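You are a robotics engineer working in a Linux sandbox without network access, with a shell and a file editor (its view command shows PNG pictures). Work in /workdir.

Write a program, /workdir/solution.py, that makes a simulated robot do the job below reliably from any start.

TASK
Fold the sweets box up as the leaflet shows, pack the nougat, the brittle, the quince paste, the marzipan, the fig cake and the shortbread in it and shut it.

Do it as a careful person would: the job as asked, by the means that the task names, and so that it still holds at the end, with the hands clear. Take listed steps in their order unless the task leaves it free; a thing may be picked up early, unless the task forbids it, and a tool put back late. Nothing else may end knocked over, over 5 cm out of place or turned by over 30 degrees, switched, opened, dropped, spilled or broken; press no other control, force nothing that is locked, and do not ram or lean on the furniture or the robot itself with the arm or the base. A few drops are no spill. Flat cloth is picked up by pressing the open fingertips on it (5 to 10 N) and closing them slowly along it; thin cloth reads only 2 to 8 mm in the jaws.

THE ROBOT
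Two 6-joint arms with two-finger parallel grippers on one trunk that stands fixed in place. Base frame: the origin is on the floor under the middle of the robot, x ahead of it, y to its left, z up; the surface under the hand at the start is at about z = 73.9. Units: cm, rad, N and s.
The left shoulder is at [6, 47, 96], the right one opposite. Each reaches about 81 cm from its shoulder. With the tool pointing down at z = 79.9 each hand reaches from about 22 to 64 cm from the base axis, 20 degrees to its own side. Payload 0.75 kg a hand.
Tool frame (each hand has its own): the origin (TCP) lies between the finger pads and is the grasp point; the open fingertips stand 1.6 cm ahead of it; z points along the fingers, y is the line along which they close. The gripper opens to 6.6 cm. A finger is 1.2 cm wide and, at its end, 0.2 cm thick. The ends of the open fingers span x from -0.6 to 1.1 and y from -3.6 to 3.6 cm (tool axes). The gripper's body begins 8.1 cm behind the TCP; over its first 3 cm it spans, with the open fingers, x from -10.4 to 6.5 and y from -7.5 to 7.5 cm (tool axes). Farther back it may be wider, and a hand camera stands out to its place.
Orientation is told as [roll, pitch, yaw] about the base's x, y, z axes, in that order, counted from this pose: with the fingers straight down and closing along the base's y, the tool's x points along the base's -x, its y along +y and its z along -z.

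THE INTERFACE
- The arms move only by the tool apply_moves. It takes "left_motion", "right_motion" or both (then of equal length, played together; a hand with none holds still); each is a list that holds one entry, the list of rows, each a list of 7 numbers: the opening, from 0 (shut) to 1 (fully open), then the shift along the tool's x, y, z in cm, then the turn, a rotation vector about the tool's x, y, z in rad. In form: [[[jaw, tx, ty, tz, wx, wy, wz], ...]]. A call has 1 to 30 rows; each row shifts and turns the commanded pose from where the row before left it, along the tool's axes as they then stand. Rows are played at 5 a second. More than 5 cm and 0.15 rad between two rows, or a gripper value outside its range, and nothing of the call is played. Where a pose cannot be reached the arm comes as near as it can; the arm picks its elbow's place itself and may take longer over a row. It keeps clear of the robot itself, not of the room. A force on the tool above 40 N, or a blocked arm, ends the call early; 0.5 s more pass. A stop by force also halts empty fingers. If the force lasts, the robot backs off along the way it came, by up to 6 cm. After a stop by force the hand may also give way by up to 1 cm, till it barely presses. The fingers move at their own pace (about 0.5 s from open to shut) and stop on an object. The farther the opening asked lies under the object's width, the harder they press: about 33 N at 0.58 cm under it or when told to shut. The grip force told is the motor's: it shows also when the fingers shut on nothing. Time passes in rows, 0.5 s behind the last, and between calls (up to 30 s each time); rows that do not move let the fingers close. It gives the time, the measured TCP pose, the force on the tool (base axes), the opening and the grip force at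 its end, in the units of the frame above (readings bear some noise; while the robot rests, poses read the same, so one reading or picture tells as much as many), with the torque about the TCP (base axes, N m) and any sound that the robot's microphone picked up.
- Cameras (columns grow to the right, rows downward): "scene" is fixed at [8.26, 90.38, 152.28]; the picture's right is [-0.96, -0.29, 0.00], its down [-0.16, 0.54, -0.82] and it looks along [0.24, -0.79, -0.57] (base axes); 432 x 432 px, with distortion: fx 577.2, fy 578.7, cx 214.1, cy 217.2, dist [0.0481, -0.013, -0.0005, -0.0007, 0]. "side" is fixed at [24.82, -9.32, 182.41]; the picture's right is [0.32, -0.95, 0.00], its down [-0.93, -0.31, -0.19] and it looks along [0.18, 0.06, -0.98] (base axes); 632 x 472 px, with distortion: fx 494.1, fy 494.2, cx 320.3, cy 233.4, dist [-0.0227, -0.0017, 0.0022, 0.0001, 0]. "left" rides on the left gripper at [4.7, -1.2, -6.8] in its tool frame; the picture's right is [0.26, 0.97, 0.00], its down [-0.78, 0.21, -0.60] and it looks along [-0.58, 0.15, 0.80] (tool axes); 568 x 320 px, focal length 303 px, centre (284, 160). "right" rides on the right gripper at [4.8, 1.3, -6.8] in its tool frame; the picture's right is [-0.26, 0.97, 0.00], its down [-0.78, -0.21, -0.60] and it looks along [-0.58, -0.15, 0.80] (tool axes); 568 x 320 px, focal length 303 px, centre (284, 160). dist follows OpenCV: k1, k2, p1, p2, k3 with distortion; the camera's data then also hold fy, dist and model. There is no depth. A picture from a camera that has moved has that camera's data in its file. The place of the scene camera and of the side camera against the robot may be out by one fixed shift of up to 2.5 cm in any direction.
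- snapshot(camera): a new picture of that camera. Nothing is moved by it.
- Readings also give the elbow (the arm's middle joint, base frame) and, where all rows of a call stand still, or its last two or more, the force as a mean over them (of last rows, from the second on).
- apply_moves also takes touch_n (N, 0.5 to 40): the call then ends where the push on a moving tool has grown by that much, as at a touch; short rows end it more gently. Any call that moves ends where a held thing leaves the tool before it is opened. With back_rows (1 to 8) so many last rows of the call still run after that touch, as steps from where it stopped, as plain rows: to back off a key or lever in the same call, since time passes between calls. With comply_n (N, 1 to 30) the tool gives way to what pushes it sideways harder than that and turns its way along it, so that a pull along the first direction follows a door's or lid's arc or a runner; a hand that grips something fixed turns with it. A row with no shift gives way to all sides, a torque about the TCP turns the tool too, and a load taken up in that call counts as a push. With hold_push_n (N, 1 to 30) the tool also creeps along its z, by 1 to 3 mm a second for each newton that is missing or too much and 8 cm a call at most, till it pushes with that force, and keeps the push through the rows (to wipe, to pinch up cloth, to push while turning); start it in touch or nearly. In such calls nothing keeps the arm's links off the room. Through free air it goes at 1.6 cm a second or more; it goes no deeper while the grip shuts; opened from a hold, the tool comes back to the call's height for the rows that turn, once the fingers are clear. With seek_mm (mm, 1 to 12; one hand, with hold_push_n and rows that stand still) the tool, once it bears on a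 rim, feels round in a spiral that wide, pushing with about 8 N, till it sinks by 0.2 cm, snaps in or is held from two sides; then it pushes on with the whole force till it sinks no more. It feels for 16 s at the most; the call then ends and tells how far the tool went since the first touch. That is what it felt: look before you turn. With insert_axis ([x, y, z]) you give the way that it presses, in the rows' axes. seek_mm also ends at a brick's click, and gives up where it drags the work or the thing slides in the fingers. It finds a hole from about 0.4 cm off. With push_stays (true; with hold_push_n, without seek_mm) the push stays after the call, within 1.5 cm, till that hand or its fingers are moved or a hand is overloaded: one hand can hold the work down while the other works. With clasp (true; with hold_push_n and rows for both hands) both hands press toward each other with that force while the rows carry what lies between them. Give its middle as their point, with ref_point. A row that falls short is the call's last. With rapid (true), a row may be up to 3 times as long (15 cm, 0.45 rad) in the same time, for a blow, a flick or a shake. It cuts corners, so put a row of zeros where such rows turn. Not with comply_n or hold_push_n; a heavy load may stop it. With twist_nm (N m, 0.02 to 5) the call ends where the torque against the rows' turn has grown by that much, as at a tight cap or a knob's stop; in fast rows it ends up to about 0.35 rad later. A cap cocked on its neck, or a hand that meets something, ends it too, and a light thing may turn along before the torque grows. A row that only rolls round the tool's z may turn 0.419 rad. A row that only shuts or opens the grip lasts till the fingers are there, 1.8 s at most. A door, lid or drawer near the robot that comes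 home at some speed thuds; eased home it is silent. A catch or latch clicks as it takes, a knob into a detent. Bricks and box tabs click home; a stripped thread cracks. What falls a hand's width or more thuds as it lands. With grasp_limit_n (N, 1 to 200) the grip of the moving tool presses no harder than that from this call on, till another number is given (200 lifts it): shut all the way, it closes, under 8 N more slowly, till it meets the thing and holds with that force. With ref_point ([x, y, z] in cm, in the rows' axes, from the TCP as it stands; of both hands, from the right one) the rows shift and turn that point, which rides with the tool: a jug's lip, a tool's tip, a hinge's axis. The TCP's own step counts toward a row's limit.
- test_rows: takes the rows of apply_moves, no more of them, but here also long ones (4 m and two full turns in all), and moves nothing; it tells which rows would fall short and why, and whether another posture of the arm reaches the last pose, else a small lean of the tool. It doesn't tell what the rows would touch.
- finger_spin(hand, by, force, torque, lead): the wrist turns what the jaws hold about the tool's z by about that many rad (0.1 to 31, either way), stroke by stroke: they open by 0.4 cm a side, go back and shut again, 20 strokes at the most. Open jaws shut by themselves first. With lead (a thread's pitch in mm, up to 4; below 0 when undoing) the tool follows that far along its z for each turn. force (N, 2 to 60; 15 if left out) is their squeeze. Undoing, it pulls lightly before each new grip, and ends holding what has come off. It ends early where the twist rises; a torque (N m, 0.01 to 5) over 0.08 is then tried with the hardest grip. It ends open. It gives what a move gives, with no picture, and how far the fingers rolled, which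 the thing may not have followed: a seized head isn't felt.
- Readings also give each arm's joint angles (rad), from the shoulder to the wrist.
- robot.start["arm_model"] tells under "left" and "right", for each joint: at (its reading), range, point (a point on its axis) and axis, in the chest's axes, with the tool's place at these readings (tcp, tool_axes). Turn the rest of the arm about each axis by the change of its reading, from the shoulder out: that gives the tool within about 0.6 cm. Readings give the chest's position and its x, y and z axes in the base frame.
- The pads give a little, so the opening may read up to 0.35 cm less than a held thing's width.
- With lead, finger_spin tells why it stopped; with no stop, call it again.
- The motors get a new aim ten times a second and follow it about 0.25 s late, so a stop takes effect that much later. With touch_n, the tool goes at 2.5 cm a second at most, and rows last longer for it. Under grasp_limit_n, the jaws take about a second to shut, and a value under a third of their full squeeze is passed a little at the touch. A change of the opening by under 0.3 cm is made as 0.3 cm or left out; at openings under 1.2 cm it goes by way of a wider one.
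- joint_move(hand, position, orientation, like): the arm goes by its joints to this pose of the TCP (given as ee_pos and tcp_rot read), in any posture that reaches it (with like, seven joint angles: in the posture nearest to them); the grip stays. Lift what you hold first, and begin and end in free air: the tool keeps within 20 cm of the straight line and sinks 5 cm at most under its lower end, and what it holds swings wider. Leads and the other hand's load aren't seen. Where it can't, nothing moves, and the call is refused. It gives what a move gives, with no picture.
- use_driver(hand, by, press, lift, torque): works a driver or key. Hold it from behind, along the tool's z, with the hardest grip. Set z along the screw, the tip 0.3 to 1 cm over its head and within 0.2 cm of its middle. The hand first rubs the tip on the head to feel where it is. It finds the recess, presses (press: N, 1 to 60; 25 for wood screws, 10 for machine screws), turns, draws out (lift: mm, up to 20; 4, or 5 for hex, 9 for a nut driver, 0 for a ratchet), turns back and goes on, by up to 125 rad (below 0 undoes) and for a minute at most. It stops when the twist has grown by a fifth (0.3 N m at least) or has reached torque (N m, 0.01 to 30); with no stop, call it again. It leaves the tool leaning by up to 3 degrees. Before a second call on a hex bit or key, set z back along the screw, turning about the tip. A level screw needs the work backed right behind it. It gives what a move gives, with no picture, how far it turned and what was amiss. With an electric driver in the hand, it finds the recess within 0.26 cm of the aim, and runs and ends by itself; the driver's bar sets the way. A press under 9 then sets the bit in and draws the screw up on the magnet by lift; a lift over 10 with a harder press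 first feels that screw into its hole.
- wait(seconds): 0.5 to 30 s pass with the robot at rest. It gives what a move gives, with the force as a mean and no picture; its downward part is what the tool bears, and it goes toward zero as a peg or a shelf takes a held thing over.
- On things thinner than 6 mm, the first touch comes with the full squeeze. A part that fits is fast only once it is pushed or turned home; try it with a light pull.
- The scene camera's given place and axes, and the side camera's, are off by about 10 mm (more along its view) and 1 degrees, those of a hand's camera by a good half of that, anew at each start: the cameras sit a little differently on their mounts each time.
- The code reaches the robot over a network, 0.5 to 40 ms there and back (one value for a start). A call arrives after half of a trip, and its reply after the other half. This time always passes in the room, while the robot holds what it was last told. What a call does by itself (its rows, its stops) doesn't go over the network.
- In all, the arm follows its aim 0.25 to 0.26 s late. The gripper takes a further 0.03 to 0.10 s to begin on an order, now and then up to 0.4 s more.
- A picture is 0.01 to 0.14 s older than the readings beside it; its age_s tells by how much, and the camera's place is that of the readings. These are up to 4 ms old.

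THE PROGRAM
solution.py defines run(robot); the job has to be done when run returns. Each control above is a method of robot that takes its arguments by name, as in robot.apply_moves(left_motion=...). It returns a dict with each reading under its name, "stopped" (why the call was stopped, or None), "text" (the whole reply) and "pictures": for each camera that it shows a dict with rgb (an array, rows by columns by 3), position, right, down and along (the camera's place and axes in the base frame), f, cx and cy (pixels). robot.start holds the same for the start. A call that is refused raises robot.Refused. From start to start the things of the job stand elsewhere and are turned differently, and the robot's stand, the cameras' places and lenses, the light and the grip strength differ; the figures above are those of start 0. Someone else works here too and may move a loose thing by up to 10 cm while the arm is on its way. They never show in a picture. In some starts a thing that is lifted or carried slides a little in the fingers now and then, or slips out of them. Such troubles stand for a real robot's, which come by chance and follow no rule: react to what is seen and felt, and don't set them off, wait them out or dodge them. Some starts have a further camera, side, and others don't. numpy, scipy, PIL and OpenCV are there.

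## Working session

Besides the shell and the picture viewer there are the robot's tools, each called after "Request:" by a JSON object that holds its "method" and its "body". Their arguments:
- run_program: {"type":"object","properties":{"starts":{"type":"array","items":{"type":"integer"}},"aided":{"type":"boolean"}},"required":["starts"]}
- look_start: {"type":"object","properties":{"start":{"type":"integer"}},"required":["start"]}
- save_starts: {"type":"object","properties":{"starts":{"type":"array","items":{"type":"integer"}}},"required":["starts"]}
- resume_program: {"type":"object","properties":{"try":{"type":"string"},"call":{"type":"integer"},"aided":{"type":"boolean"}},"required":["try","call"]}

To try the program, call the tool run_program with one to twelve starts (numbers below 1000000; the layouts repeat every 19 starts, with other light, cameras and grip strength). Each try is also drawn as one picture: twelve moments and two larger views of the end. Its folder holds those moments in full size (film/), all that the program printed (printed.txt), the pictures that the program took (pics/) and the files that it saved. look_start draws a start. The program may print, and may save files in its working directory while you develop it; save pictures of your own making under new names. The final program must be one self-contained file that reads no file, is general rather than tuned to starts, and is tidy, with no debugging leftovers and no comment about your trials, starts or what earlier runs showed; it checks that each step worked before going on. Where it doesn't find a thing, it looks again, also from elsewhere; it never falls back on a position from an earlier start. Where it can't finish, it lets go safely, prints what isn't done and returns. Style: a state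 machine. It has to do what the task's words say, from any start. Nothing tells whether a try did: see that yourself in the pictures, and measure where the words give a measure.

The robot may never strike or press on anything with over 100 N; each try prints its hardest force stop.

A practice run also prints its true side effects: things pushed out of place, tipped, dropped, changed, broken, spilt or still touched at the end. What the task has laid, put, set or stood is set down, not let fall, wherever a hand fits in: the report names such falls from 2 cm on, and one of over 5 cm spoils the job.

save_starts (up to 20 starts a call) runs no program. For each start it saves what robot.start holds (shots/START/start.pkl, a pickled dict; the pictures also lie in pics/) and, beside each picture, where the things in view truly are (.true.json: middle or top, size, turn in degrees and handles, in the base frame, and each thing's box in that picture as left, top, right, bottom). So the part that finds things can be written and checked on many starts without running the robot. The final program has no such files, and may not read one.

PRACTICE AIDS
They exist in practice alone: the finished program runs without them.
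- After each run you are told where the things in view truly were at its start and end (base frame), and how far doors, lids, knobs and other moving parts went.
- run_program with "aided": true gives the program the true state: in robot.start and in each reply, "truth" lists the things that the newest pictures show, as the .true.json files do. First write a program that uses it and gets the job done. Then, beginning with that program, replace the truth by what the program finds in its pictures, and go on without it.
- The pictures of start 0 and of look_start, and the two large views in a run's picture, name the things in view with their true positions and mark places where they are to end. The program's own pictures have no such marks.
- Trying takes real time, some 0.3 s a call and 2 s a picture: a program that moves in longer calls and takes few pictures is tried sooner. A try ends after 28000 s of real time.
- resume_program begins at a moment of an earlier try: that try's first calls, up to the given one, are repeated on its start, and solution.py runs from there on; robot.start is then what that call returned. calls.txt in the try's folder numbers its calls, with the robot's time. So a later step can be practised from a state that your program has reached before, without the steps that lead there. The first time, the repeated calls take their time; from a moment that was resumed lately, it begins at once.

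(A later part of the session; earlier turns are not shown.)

Request:
{"method": "run_program", "body": {"starts": [17,14], "aided": true}}

```text
start 17: the program crashed; ended at 58 s after 55 calls; force stops 0; side effects: sweets box is still touched; picture: runs/036_start17/film.png
truly, at the start (base frame, cm): sweets box middle [41.2, -15.1, 74.0], turned -179.0 degrees; nougat middle [28.4, 10.8, 74.8], turned 5.0 degrees; sweets box inside top [41.2, -15.3, 74.2], turned -179.0 degrees; brittle middle [29.3, 21.3, 74.8], turned -24.0 degrees; quince paste middle [39.0, 9.9, 74.8], turned -4.0 degrees; marzipan middle [40.4, 23.0, 74.8], turned -30.0 degrees; fig cake middle [56.7, 9.2, 74.8], turned 20.0 degrees; shortbread middle [48.5, 11.5, 74.8], turned 36.0 degrees; sweets box inner wall middle [40.9, 3.0, 74.0], turned to 0.0 degrees (shut 90.0, open 0.0); sweets box right side middle [28.6, -15.4, 74.0], turned to 0.0 degrees (shut 90.0, open 0.0); sweets box wall top middle [40.9, 0.3, 74.0], turned to -0.0 degrees (shut 90.0, open 0.0); sweets box right front ear middle [28.4, -2.6, 74.0], turned to -0.0 degrees (shut 90.0, open 0.0); sweets box front wall middle [41.0, -2.5, 74.0], turned to -0.0 degrees (shut 90.0, open 0.0); sweets box right back ear middle [28.8, -27.9, 74.0], turned to 0.0 degrees (shut 90.0, open 0.0); sweets box back wall middle [41.4, -27.8, 74.0], turned to -0.0 degrees (shut 90.0, open 0.0); sweets box left side middle [53.8, -14.9, 74.0], turned to 0.0 degrees (shut 90.0, open 0.0)
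truly, at the end (base frame, cm): sweets box middle [38.8, -16.4, 74.0], turned 180.0 degrees; nougat middle [28.4, 10.8, 74.8], turned 5.0 degrees; sweets box inside top [38.8, -16.6, 74.2], turned 180.0 degrees; brittle middle [29.3, 21.3, 74.8], turned -24.0 degrees; quince paste middle [39.0, 9.9, 74.8], turned -4.0 degrees; marzipan middle [40.4, 23.0, 74.8], turned -30.0 degrees; fig cake middle [56.7, 9.2, 74.8], turned 20.0 degrees; shortbread middle [48.5, 11.5, 74.8], turned 36.0 degrees; sweets box left front ear middle [51.4, -3.7, 74.1], turned to 0.0 degrees (shut 90.0, open 0.0); sweets box left side middle [51.4, -16.4, 74.1], turned to 0.0 degrees (shut 90.0, open 0.0); sweets box front wall middle [38.8, -3.8, 74.1], turned to 0.0 degrees (shut 90.0, open 0.0); sweets box back wall middle [38.8, -29.1, 74.0], turned to 0.0 degrees (shut 90.0, open 0.0); sweets box right side middle [26.2, -16.4, 74.1], turned to 0.0 degrees (shut 90.0, open 0.0); sweets box wall top middle [38.8, -1.0, 74.1], turned to -0.0 degrees (shut 90.0, open 0.0); sweets box inner wall middle [38.8, 1.7, 74.1], turned to -0.0 degrees (shut 90.0, open 0.0); sweets box left back ear middle [51.4, -29.0, 74.1], turned to 0.0 degrees (shut 90.0, open 0.0)
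truly, parts that move: sweets box inner wall turns from 90 (shut) to 0 (open) degrees: 0 at the start, 0 to 0 on the way, -0 at the end; sweets box right side turns from 90 (shut) to 0 (open) degrees: 0 at the start, 0 to 0 on the way, 0 at the end; sweets box wall top turns from 90 (shut) to 0 (open) degrees: -0 at the start, -0 to -0 on the way, -0 at the end; sweets box right front ear turns from 90 (shut) to 0 (open) degrees: -0 at the start, -0 to 0.1 on the way, 0.1 at the end; sweets box front wall turns from 90 (shut) to 0 (open) degrees: -0 at the start, -0 to -0 on the way, 0 at the end; sweets box right back ear turns from 90 (shut) to 0 (open) degrees: 0 at the start, 0 to 0 on the way, 0 at the end; sweets box back wall turns from 90 (shut) to 0 (open) degrees: -0 at the start, -0 to -0 on the way, 0 at the end; sweets box left side turns from 90 (shut) to 0 (open) degrees: 0 at the start, 0 to 0 on the way, 0 at the end
drag [43.6, -18.9, 74.0] -180.0 0 
right front ear [-12.9  16.5   0.1] [-13.7  15.2   0.2] (array([-13.9,  14.6,   1.9]), -0.0) (array([-13.8,  14.3,   3.3]), -0.0) -> -0.0 [43.6, -18.9, 74.0] -179.0 0 
right front ear [-12.9  16.5   0.1] [-13.5  15.3   0.2] (array([-14.6,  14.2,   1.8]), 0.1) (array([-14.3,  13.9,   3. ]), 0.1) -> 0.1 [43.6, -19.0, 74.0] -179.0 0 
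drag [38.8, -16.4, 74.0] 180.0 0 
Traceback (most recent call last):
  File "solution.py", line 9, in run
    K,a=lift_ear(b,sd,yaw,N)
        ~~~~~~~~^^^^^^^^^^^^
  File "/workdir/dev/job.py", line 22, in lift_ear
    h.hover(K.at(b.W(U,16.5,0)),6.6,z=10); h.path([K.at(b.W(U,16.5,1.5))]); h.trim(); h.path([K.at(b.W(U,16.4,0),n=2),K.at(b.W(U,16.4,0),-4*UP,n=2)]); out.append(loc(b,K.tip()))
                                           ~~~~~~^^^^^^^^^^^^^^^^^^^^^^^^^
  File "/workdir/dev/m.py", line 84, in path
    rows=s.plan(way,step,turn,3 if k.get('rapid') else 1)
  File "/workdir/dev/m.py", line 77, in plan
    if e>0.1: raise Unreach(f'{s.h} {s.p+t*(p-s.p)} {e:.2f} {deg(q)}')
              ^^^^^^^^^^^^^^^^^^^^^^^^^^^^^^^^^^^^^^^^^^^^^^^^^^^^^^^^
m.Unreach: left [52.18 -2.05 78.06] 1.02 [  39.75   54.     69.54   65.81   26.01 -175.  ]

start 14: the program crashed; ended at 32 s after 38 calls; force stops 0; side effects: sweets box is still touched; sweets box right side is still touched; sweets box right front ear is still touched; picture: runs/036_start14/film.png
truly, at the start (base frame, cm): sweets box middle [40.3, -16.4, 74.0], turned -177.0 degrees; nougat middle [33.1, 10.0, 74.8], turned -15.0 degrees; sweets box inside top [40.3, -16.6, 74.2], turned -177.0 degrees; brittle middle [40.0, 17.1, 74.8], turned -15.0 degrees; quince paste middle [55.3, 8.4, 74.8], turned 10.0 degrees; marzipan middle [50.1, 16.4, 74.8], turned 10.0 degrees; fig cake middle [59.5, 15.9, 74.8], turned -5.0 degrees; shortbread middle [61.7, 25.7, 74.8], turned 34.0 degrees; sweets box front wall middle [39.7, -3.8, 74.0], turned to -0.0 degrees (shut 90.0, open 0.0); sweets box right front ear middle [27.1, -4.3, 74.0], turned to -0.0 degrees (shut 90.0, open 0.0); sweets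 box wall top middle [39.6, -1.0, 74.0], turned to -0.0 degrees (shut 90.0, open 0.0); sweets box inner wall middle [39.4, 1.7, 74.0], turned to 0.0 degrees (shut 90.0, open 0.0); sweets box right side middle [27.7, -17.1, 74.0], turned to 0.0 degrees (shut 90.0, open 0.0); sweets box left front ear middle [52.3, -3.1, 74.0], turned to -0.0 degrees (shut 90.0, open 0.0); sweets box left side middle [52.9, -15.8, 74.0], turned to 0.0 degrees (shut 90.0, open 0.0); sweets box back wall middle [40.9, -29.0, 74.0], turned to -0.0 degrees (shut 90.0, open 0.0)
truly, at the end (base frame, cm): sweets box middle [44.5, -19.4, 74.0], turned -175.0 degrees; nougat middle [33.1, 10.0, 74.8], turned -15.0 degrees; sweets box inside top [44.5, -19.6, 74.2], turned -175.0 degrees; brittle middle [40.0, 17.1, 74.8], turned -15.0 degrees; quince paste middle [55.3, 8.4, 74.8], turned 10.0 degrees; marzipan middle [50.1, 16.4, 74.8], turned 10.0 degrees; fig cake middle [59.5, 15.9, 74.8], turned -5.0 degrees; shortbread middle [61.7, 25.7, 74.8], turned 34.0 degrees; sweets box right front ear middle [31.8, -8.5, 76.8], turned to 41.1 degrees (shut 90.0, open 0.0); sweets box right side middle [32.1, -20.5, 75.0], turned to 23.7 degrees (shut 90.0, open 0.0); sweets box front wall middle [43.4, -6.8, 74.0], turned to 0.0 degrees (shut 90.0, open 0.0); sweets box back wall middle [45.6, -32.0, 74.0], turned to 0.0 degrees (shut 90.0, open 0.0); sweets box left side middle [57.1, -18.3, 74.1], turned to 0.0 degrees (shut 90.0, open 0.0); sweets box wall top middle [43.1, -4.1, 74.1], turned to 0.0 degrees (shut 90.0, open 0.0); sweets box right back ear middle [33.3, -33.0, 75.0], turned to 0.0 degrees (shut 90.0, open 0.0); sweets box inner wall middle [42.9, -1.3, 74.1], turned to 0.0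 degrees (shut 90.0, open 0.0)
truly, parts that move: sweets box front wall turns from 90 (shut) to 0 (open) degrees: -0 at the start, -0 to -0 on the way, 0 at the end; sweets box right front ear turns from 90 (shut) to 0 (open) degrees: -0 at the start, -0 to 41.1 on the way, 41.1 at the end; sweets box wall top turns from 90 (shut) to 0 (open) degrees: -0 at the start, -0 to -0 on the way, 0 at the end; sweets box inner wall turns from 90 (shut) to 0 (open) degrees: 0 at the start, 0 to 0 on the way, 0 at the end; sweets box right side turns from 90 (shut) to 0 (open) degrees: 0 at the start, 0 to 23.7 on the way, 23.7 at the end; sweets box left front ear turns from 90 (shut) to 0 (open) degrees: -0 at the start, -0 to -0 on the way, -0 at the end; sweets box left side turns from 90 (shut) to 0 (open) degrees: 0 at the start, 0 to 0 on the way, 0 at the end; sweets box back wall turns from 90 (shut) to 0 (open) degrees: -0 at the start, -0 to -0 on the way, 0 at the end
drag [43.6, -18.5, 74.1] -178.0 0 
right front ear [-12.7  16.5  -0.1] [-12.6  15.9  -0.1] (array([-12.6,  15.7,   1.2]), 11.1) (array([-12.5,  14.7,   3.5]), 35.3) -> 12.1 [43.7, -18.6, 74.0] -178.0 0 rfe=12
Traceback (most recent call last):
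  File "solution.py", line 10, in run
    if a>3: lift_side(b,K,sd); break
            ~~~~~~~~~^^^^^^^^
  File "/workdir/dev/job.py", line 33, in lift_side
    h.path([K.at(b.W(sd*(10.15+3.6*cs(a)[0]+.5*cs(a)[1]),8.5,3.6*cs(a)[1]-.8*cs(a)[0]),-3*V+min(8,.2*a)*(UP*cs(a)[0]-sd*b.B[:,0]*cs(a)[1])) for a in np.arange(rng[0],rng[1]+1,10)]); out.append((loc(b,K.tip()),b.ang(nm,'left')))
    ~~~~~~^^^^^^^^^^^^^^^^^^^^^^^^^^^^^^^^^^^^^^^^^^^^^^^^^^^^^^^^^^^^^^^^^^^^^^^^^^^^^^^^^^^^^^^^^^^^^^^^^^^^^^^^^^^^^^^^^^^^^^^^^^^^^^^^^^^^^^^^^^^^^^^^^^^^^^^^^^^^^^^^^^^^^^^^^^
  File "/workdir/dev/m.py", line 84, in path
    rows=s.plan(way,step,turn,3 if k.get('rapid') else 1)
  File "/workdir/dev/m.py", line 77, in plan
    if e>0.1: raise Unreach(f'{s.h} {s.p+t*(p-s.p)} {e:.2f} {deg(q)}')
              ^^^^^^^^^^^^^^^^^^^^^^^^^^^^^^^^^^^^^^^^^^^^^^^^^^^^^^^^
m.Unreach: left [ 30.73 -14.27  78.8 ] 1.20 [ 58.26  51.29  73.81  72.86  28.99 173.51]
```

```bash
cd /workdir; ls; ls dev; cat solution.py
```

```text
dev
pics
runs
shots
solution.py
start0
view
__pycache__
armerr.py
armerr2.py
blankfit.py
camlib.py
core0.py
core1.py
fingerfit.py
job.py
job_old.py
last.sh
m.py
mounts.pkl
servo.py
sheet.py
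show.py
steps.py
trueposes.pkl
import sys; sys.path.insert(0,'/workdir/dev')
from job import *
def run(robot):
    b=Bot(robot,17 if abs(robot.start['right_ee_pos'][0]-pickle.load(open('/workdir/shots/17/start.pkl','rb'))['right_ee_pos'][0])<.2 else 14); b.snap('scene'); b.snap('right')
    try:
        for sd,goal,yaw in ((-1,(43.5,-19),-8),(1,(38,-16),15)):
            drag(b,goal); pin(b,sd*1.5,1); b.snap('right')
            for N in (5,8):
                K,a=lift_ear(b,sd,yaw,N)
                if a>3: lift_side(b,K,sd); break
            b.R.rise(12)
    finally: b.snap('scene'); b.save()
```

```bash
cd /workdir; cat dev/m.py; cat dev/job.py
```

```text
import numpy as np, pickle, builtins
from scipy.spatial.transform import Rotation as Rot
np.set_printoptions(precision=2,suppress=True,linewidth=200,legacy='1.25')
A=np.array; rad=np.radians; deg=np.degrees; norm=np.linalg.norm
R0=np.diag([-1.,1,-1]); UP=A([0,0,1.]); TZ=73.9; IDX=[0,1,3,4,5,6]
TIP=A([0.33,0,1.51]); BAND=rad([.05,.65,.35,.22,.22,.25]); STIFF=A([50,300,250,9,40,10.])
CAL={17:dict(right=[.44,.01,.09,-.68,-.43,1.92],left=[-1.11,1.33,-1.95,-.05,3.81,0]),14:dict(right=[.8,-.36,.89,-1.07,-1.79,-.52],left=[1.55,.72,-.93,-3.84,-.06,1.49])}
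def dbg(*a):
    with open('dbg.txt','a') as f: print(*a,file=f)
def Rof(rpy): return Rot.from_euler('xyz',rpy).as_matrix()@R0
def rv(w):
    t=np.sqrt(w[0]**2+w[1]**2+w[2]**2)
    if t<1e-12: return np.eye(3)
    x,y,z=w[0]/t,w[1]/t,w[2]/t; K=A([[0,-z,y],[z,0,-x],[-y,x,0]]); return np.eye(3)+np.sin(t)*K+(1-np.cos(t))*K@K
def lg(R): return Rot.from_matrix(R).as_rotvec()
def unit(v): v=A(v,float); return v/norm(v)
def frame(z,y):
    z=unit(z); y=A(y,float); y=unit(y-z*(y@z)); return np.column_stack([np.cross(y,z),y,z])
def Rz(a): return rv([0,0,a])
def lean(d,t,y): return frame(unit(d)*np.sin(rad(t))-UP*np.cos(rad(t)),y)
def cs(a): return np.cos(rad(a)),np.sin(rad(a))
class Unreach(Exception): pass
class Arm:
    def __init__(s,m,chest=(0,0,96)):
        s.q0=A(m['at'])[IDX]; s.pt=A(m['point'])[IDX]+chest; s.ax=A([unit(a) for a in A(m['axis'])[IDX]]); s.rng=A(m['range'])[IDX]
        s.p0=A(m['tcp'])+chest; U,_,V=np.linalg.svd(A(m['tool_axes']).T); s.R0=U@V
    def fk(s,q):
        R=np.eye(3); t=np.zeros(3); ax=[]; pt=[]
        for a,p,d in zip(s.ax,s.pt,q-s.q0):
            ax.append(R@a); pt.append(R@p+t); Q=rv(a*d); t=t+R@(p-Q@p); R=R@Q
        p=R@s.p0+t; ax=A(ax); pt=A(pt)
        return p,R@s.R0,np.vstack([np.cross(ax,p-pt).T,ax.T])
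    def ik(s,p,R,q):
        q=A(q,float); W=A([1,1,1,20,20,20])
        for i in range(30):
            a,Q,J=s.fk(q); e=np.r_[p-a,lg(R@Q.T)]*W
            if norm(e)<2e-3: break
            J=J*W[:,None]; d=np.linalg.solve(J.T@J+0.3*np.eye(6),J.T@e)
            q=np.clip(q+d*min(1,0.5/np.abs(d).max()),s.rng[:,0],s.rng[:,1])
        return q,norm(e)
class Hand:
    def __init__(s,bot,name,off):
        s.bot=bot; s.h=name; s.arm=Arm(bot.model[name]); s.off=rad(off); s.jaw=min(6.6,bot.last[name+'_opening']); s.anchor()
    def q(s):
        r=s.bot.last; return s.arm.ik(A(r[s.h+'_ee_pos']),Rof(r[s.h+'_tcp_rot']),A(r[s.h+'_joint angles'])[IDX])[0]
    def at(s,q): p,R,_=s.arm.fk(q+s.off); return p+R@TIP,R
    def pose(s): return s.at(s.q())
    def force(s): return A(s.bot.last[s.h+'_force'])
    def torque(s): return A(s.bot.last[s.h+'_torque'])
    def opening(s): return s.bot.last[s.h+'_opening']
    def anchor(s):
        s.qd=s.q(); s.qc=s.qd.copy(); s.lag=np.zeros(6); s.bias=getattr(s,'bias',np.zeros(6)); s.p,s.R=s.at(s.qd); s.f=np.zeros(3); s.m=np.zeros(3)
    def solve(s,p,R,q):
        q,e=s.arm.ik(p-R@TIP,R,q+s.off); return q-s.off,e
    def posture(s,p,R):
        d=p-21.6*R[:,2]-s.arm.pt[1]; az=np.arctan2(d[1],d[0]); q=s.arm.q0.copy(); q[:5]=az,.4,1.3,0,1.4
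        x=s.arm.fk(q)[1].T@R[:,0]; q[5]=np.clip((q[5]+np.arctan2(x[1],x[0])+np.pi)%(2*np.pi)-np.pi,-3,3)
        return s.solve(A(p,float),R,q)
    def margin(s,way):
        q=None; m=9
        for w in way:
            q,e=s.posture(w['p'],w['R']) if q is None else s.solve(w['p'],w['R'],q)
            if e>.05: return -e
            m=min(m,(q-s.arm.rng[:,0]).min(),(s.arm.rng[:,1]-q).min(),abs(q[4])*(1 if q[4]>0 else -1)-.1)
        return m
    def row(s,qc,big):
        a,Ra,_=s.arm.fk(s.qc); b,Rb,_=s.arm.fk(qc); s.qc=qc; d=Ra.T@(b-a); w=lg(Ra.T@Rb)
        n=int(max(1,np.ceil(norm(d)/4.9/big),np.ceil(norm(w)/0.149/big)))
        return [[float(x) for x in (np.clip(s.jaw/6.6,0,1),*(rv(-w*i/n)@d/n),*(w/n))] for i in range(n)]
    def plan(s,way,step=3,turn=0.14,big=1):
        rows=[]
        for w_ in way:
            p=A(w_.get('p',s.p),float); R=w_.get('R',s.R); f=A(w_.get('f',s.f),float); jaw=w_.get('jaw',s.jaw); w=lg(s.R.T@R); j0=s.jaw; m=A(w_.get('m',0*f if 'f' in w_ else s.m),float)
            n=int(max(w_.get('n',1),np.ceil(norm(p-s.p)/step-1e-6),np.ceil(norm(w)/turn-1e-6)))
            for t in np.arange(1,n+1)/n:
                q,e=s.solve(s.p+t*(p-s.p),s.R@rv(w*t),s.qd)
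                if e>0.1: raise Unreach(f'{s.h} {s.p+t*(p-s.p)} {e:.2f} {deg(q)}')
                s.lag=np.clip(s.lag+4*(q-s.qd),-BAND,BAND); s.qd=q; J=s.arm.fk(q)[2]; s.jaw=j0+t*(jaw-j0) if w_.get('ramp') else jaw
                F=s.f+t*(f-s.f); M=s.m+t*(m-s.m)+np.cross(s.R@rv(w*t)@TIP,F)/100
                rows+=s.row(q+s.lag+s.bias+(J[:3].T@F/100+J[3:].T@M)/STIFF,big)
            s.p,s.R,s.f,s.m=p,R,f,m
        return rows
    def path(s,way,step=3,turn=0.14,tag='',**k):
        rows=s.plan(way,step,turn,3 if k.get('rapid') else 1)
        for i in range(0,len(rows),30):
            s.bot.last=r=s.bot.r.apply_moves(**{s.h+'_motion':[rows[i:i+30]]},**k)
            if r['stopped']: break
        s.report(tag)
        if r['stopped']: s.anchor()
        return r
    def report(s,tag):
        p,R=s.pose(); r=s.bot.last
        dbg(f"{r['time_s']:5.1f} {s.h[0]} {tag}",p.round(1),'e',(p-s.p).round(1),deg(lg(R@s.R.T)).round(1),'F',s.force().round(0),'j',s.opening(),r[s.h+'_finger_force'],r['stopped'] or '',*[l for l in r['text'].split('\n') if not l.startswith(('left','right','chest','time_s')) and 'so far' not in l])
    def go(s,tag='',**w): return s.path([w],tag=tag)
    def trim(s,n=2,tol=0.1):
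        for i in range(n):
            p,R=s.pose()
            if norm(p-s.p)<tol and norm(lg(R@s.R.T))<0.007: break
            if norm(p-s.p)>2.5: raise Unreach(f'{s.h} fell short {p} {s.p}')
            e=s.qd-s.q(); s.lag=np.where(np.abs(e)>0.001,np.sign(e)*BAND,s.lag); s.bias=np.clip(s.bias+0.8*e,-.04,.04); s.path([{}],tag='trim')
    def jump(s,p,R,**_):
        q,e=s.posture(p,R)
        if e>.1: raise Unreach(f'jump {s.h} {p} {e:.2f} {deg(q)}')
        s.lag=np.clip(4*(q-s.qd),-BAND,BAND); s.qc=q+s.bias+s.lag; a,Q,_=s.arm.fk(s.qc)
        s.bot.last=s.bot.r.joint_move(hand=s.h,position=[float(x) for x in a],orientation=[float(x) for x in Rot.from_matrix(Q@R0).as_euler('xyz')],like=[float(x) for x in np.insert(s.qc,2,0)])
        s.qd=q; s.p,s.R,s.f,s.m=A(p,float),R,np.zeros(3),np.zeros(3); s.report('jump')
    def rise(s,z=10,**k):
        s.path([dict(p=s.p+max(0,TZ+z-s.p[2])*UP,f=0*UP,**k)],grasp_limit_n=200)
    def hover(s,w,jaw,z=10):
        if s.p[2]<TZ+z-1 or abs(jaw-s.jaw)>.1: s.rise(z,jaw=jaw)
        s.jump(w['p']*[1,1,0]+(TZ+z)*UP,w['R'])
PIV={'right side':(-10.15,-.15),'left side':(10.15,-.15),'front wall':(0,10.15),'back wall':(0,-10.15)}
class Bot:
    def __init__(s,robot,start):
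        s.r=robot; s.last=robot.start; s.log=[]; s.truth={}
        s.model=pickle.load(open(f'/workdir/shots/{start}/start.pkl','rb'))['arm_model']
        s.L=Hand(s,'left',CAL[start]['left']); s.R=Hand(s,'right',CAL[start]['right'])
    def snap(s,c,tag=''):
        r=s.r.snapshot(camera=c); T={t['name'].replace('sweets box ',''):t for t in r.get('truth',[])}; s.truth.update(T); s.seen=T
        s.log.append(dict(tag=tag,cam=c,pic=r['pictures'][c],read={k:v for k,v in s.last.items() if k not in('pictures','text')},truth=T))
        b=T.get('sweets box')
        if b:
            a=rad(b['yaw']-180); ax=[t['axis'] for n,t in T.items() if n in('front wall','wall top','inner wall')]
            if 'lid' in T and abs(T['lid']['now'])<3 and abs(T.get('back wall',{}).get('now',0))<3: d=A(b['centre'])-T['lid']['centre']; a=np.arctan2(-d[0],d[1])
            s.B=Rz(a); s.c=A([*b['centre'][:2],TZ])
        dbg('     snap',len(s.log)-1,c,tag,s.state())
    def state(s):
        b=s.truth.get('sweets box',{}); return f"{b.get('centre')} {b.get('yaw')} {b.get('tilt')} "+' '.join(''.join(w[0] for w in n.split())+f"={t['now']:.0f}" for n,t in s.truth.items() if abs(t.get('now',0))>0.7)
    def ang(s,name,cam='right'):
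        for c in (cam,'scene','left'):
            s.snap(c,name)
            if name in s.seen: break
        return s.truth.get(name,{}).get('now')
    def W(s,u,v,z): return s.c+s.B@A([u,v,z])
    def save(s): pickle.dump(dict(snaps=s.log,model=s.model),open('log.pkl','wb'))
from m import *
def drag(b,goal,at=(0,-5),P=12):
    h=b.R; at=A([*at,.3]); B=b.B; R=lean(B[:,0],0,B[:,1]); p=b.c+B@at; d=A([*(A(goal)-b.c[:2]),0])
    h.hover(dict(p=p,R=R),6.6); h.go(p=p+.7*UP); h.trim(1); h.path([dict(p=p,n=2),dict(f=-P*UP,n=2),dict(f=-P*UP+.33*P*unit(d)),dict(p=p+d),dict(n=2)],step=1.5)
    h.path([dict(f=-P*UP),dict(f=0*UP,n=2),dict(p=h.p+10*UP)]); b.snap('right'); print('drag',b.state())
def pin(b,u,v,P=20,tilt=12,h=None):
    h=h or b.R; R=lean(b.B[:,1],tilt,b.B[:,0]); R=max((R,R@Rz(np.pi)),key=lambda R:min(.3,h.margin([dict(p=b.W(u,v,.3),R=R)]))+.01*R[:,0]@b.B[:,1]); p=b.W(u,v,.3+.5*cs(tilt)[1])
    h.hover(dict(p=p,R=R),6.6); h.go(p=p+.7*UP); h.trim(1); h.path([dict(p=p,n=2),dict(f=-P*UP,n=3)])
class Blade:
    def __init__(s,h,P,pts,lam=50,prefer=(1,0,0)):
        s.h=h; s.P=unit(P); s.n=s.P*cs(lam)[0]+UP*cs(lam)[1]; sc=[]
        for sg in (1,-1):
            s.R=lean(s.P,lam,s.n*sg); sc.append((min(.25,h.margin([s.at(p) for p in pts]))-.01*s.R[:,0]@prefer,sg))
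        s.R=lean(s.P,lam,s.n*max(sc)[1]); dbg('blade',sc)
    def at(s,t,f=0*UP,**k):
        r=-3.47*s.n; return dict(p=A(t,float)-r,R=s.R,f=f,m=np.cross(r,f)/100,**k)
    def tip(s): p,R=s.h.pose(); return p-3.47*R[:,1]*np.sign(R[:,1]@s.n)
def loc(b,p): return (b.B.T@(p-b.c)).round(1)
def lift_ear(b,sd,yaw=0,N=5,top=35):
    h=b.L; U=sd*12.8; V=b.B[:,1]; nm=('right','left')[sd>0]+' front ear'; P=Rz(rad(yaw))@-V
    K=Blade(h,P,[b.W(U,17,8),b.W(U,17,0),b.W(U,8.5,0),b.W(sd*11,8.5,4)]); out=[]
    h.hover(K.at(b.W(U,16.5,0)),6.6,z=10); h.path([K.at(b.W(U,16.5,1.5))]); h.trim(); h.path([K.at(b.W(U,16.4,0),n=2),K.at(b.W(U,16.4,0),-4*UP,n=2)]); out.append(loc(b,K.tip()))
    h.path([K.at(b.W(U,15.77,0),-3*UP-2*V,n=2),K.at(b.W(U,15.77,0),-2*UP-N*V,n=3)]); out.append(loc(b,K.tip())); b.snap('left')
    for rng in ((0,15),(15,top)):
        h.path([K.at(b.W(U,9.85+5.92*cs(a)[0],5.92*cs(a)[1]),-N*(V*cs(a)[0]+UP*cs(a)[1])+.7*UP) for a in np.arange(rng[0],rng[1]+1,5)]); out.append((loc(b,K.tip()),b.ang(nm,'left')))
    h.path([K.at(b.W(U,17.5,3),n=3)]); a=b.ang(nm,'left'); print(nm,*out,'->',a,b.state()); return K,a
def lift_side(b,K,sd,top=70):
    h=b.L; V=b.B[:,1]; nm=('right','left')[sd>0]+' side'; U=sd*13.8; out=[]
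    h.path([K.at(b.W(U,16.8,1))]); h.trim(1); h.path([K.at(b.W(U,16.8,0),n=2),K.at(b.W(U,16.8,0),-3*UP,n=2)]); out.append(loc(b,K.tip()))
    for v,f in ((13,3),(10,4),(8.7,6)):
        h.path([K.at(b.W(U,v,0),-2*UP-f*V)],step=.8); out.append((loc(b,K.tip()),b.ang(nm,'left'),b.truth.get(nm.split()[0]+' front ear',{}).get('now')))
    for rng in ((10,40),(50,top)):
        h.path([K.at(b.W(sd*(10.15+3.6*cs(a)[0]+.5*cs(a)[1]),8.5,3.6*cs(a)[1]-.8*cs(a)[0]),-3*V+min(8,.2*a)*(UP*cs(a)[0]-sd*b.B[:,0]*cs(a)[1])) for a in np.arange(rng[0],rng[1]+1,10)]); out.append((loc(b,K.tip()),b.ang(nm,'left')))
    h.path([K.at(b.W(sd*16.5,9,2.5),n=4),K.at(b.W(sd*16.5,18,6))]); a=b.ang(nm,'left'); print(nm,*out,'->',a,b.state())
```

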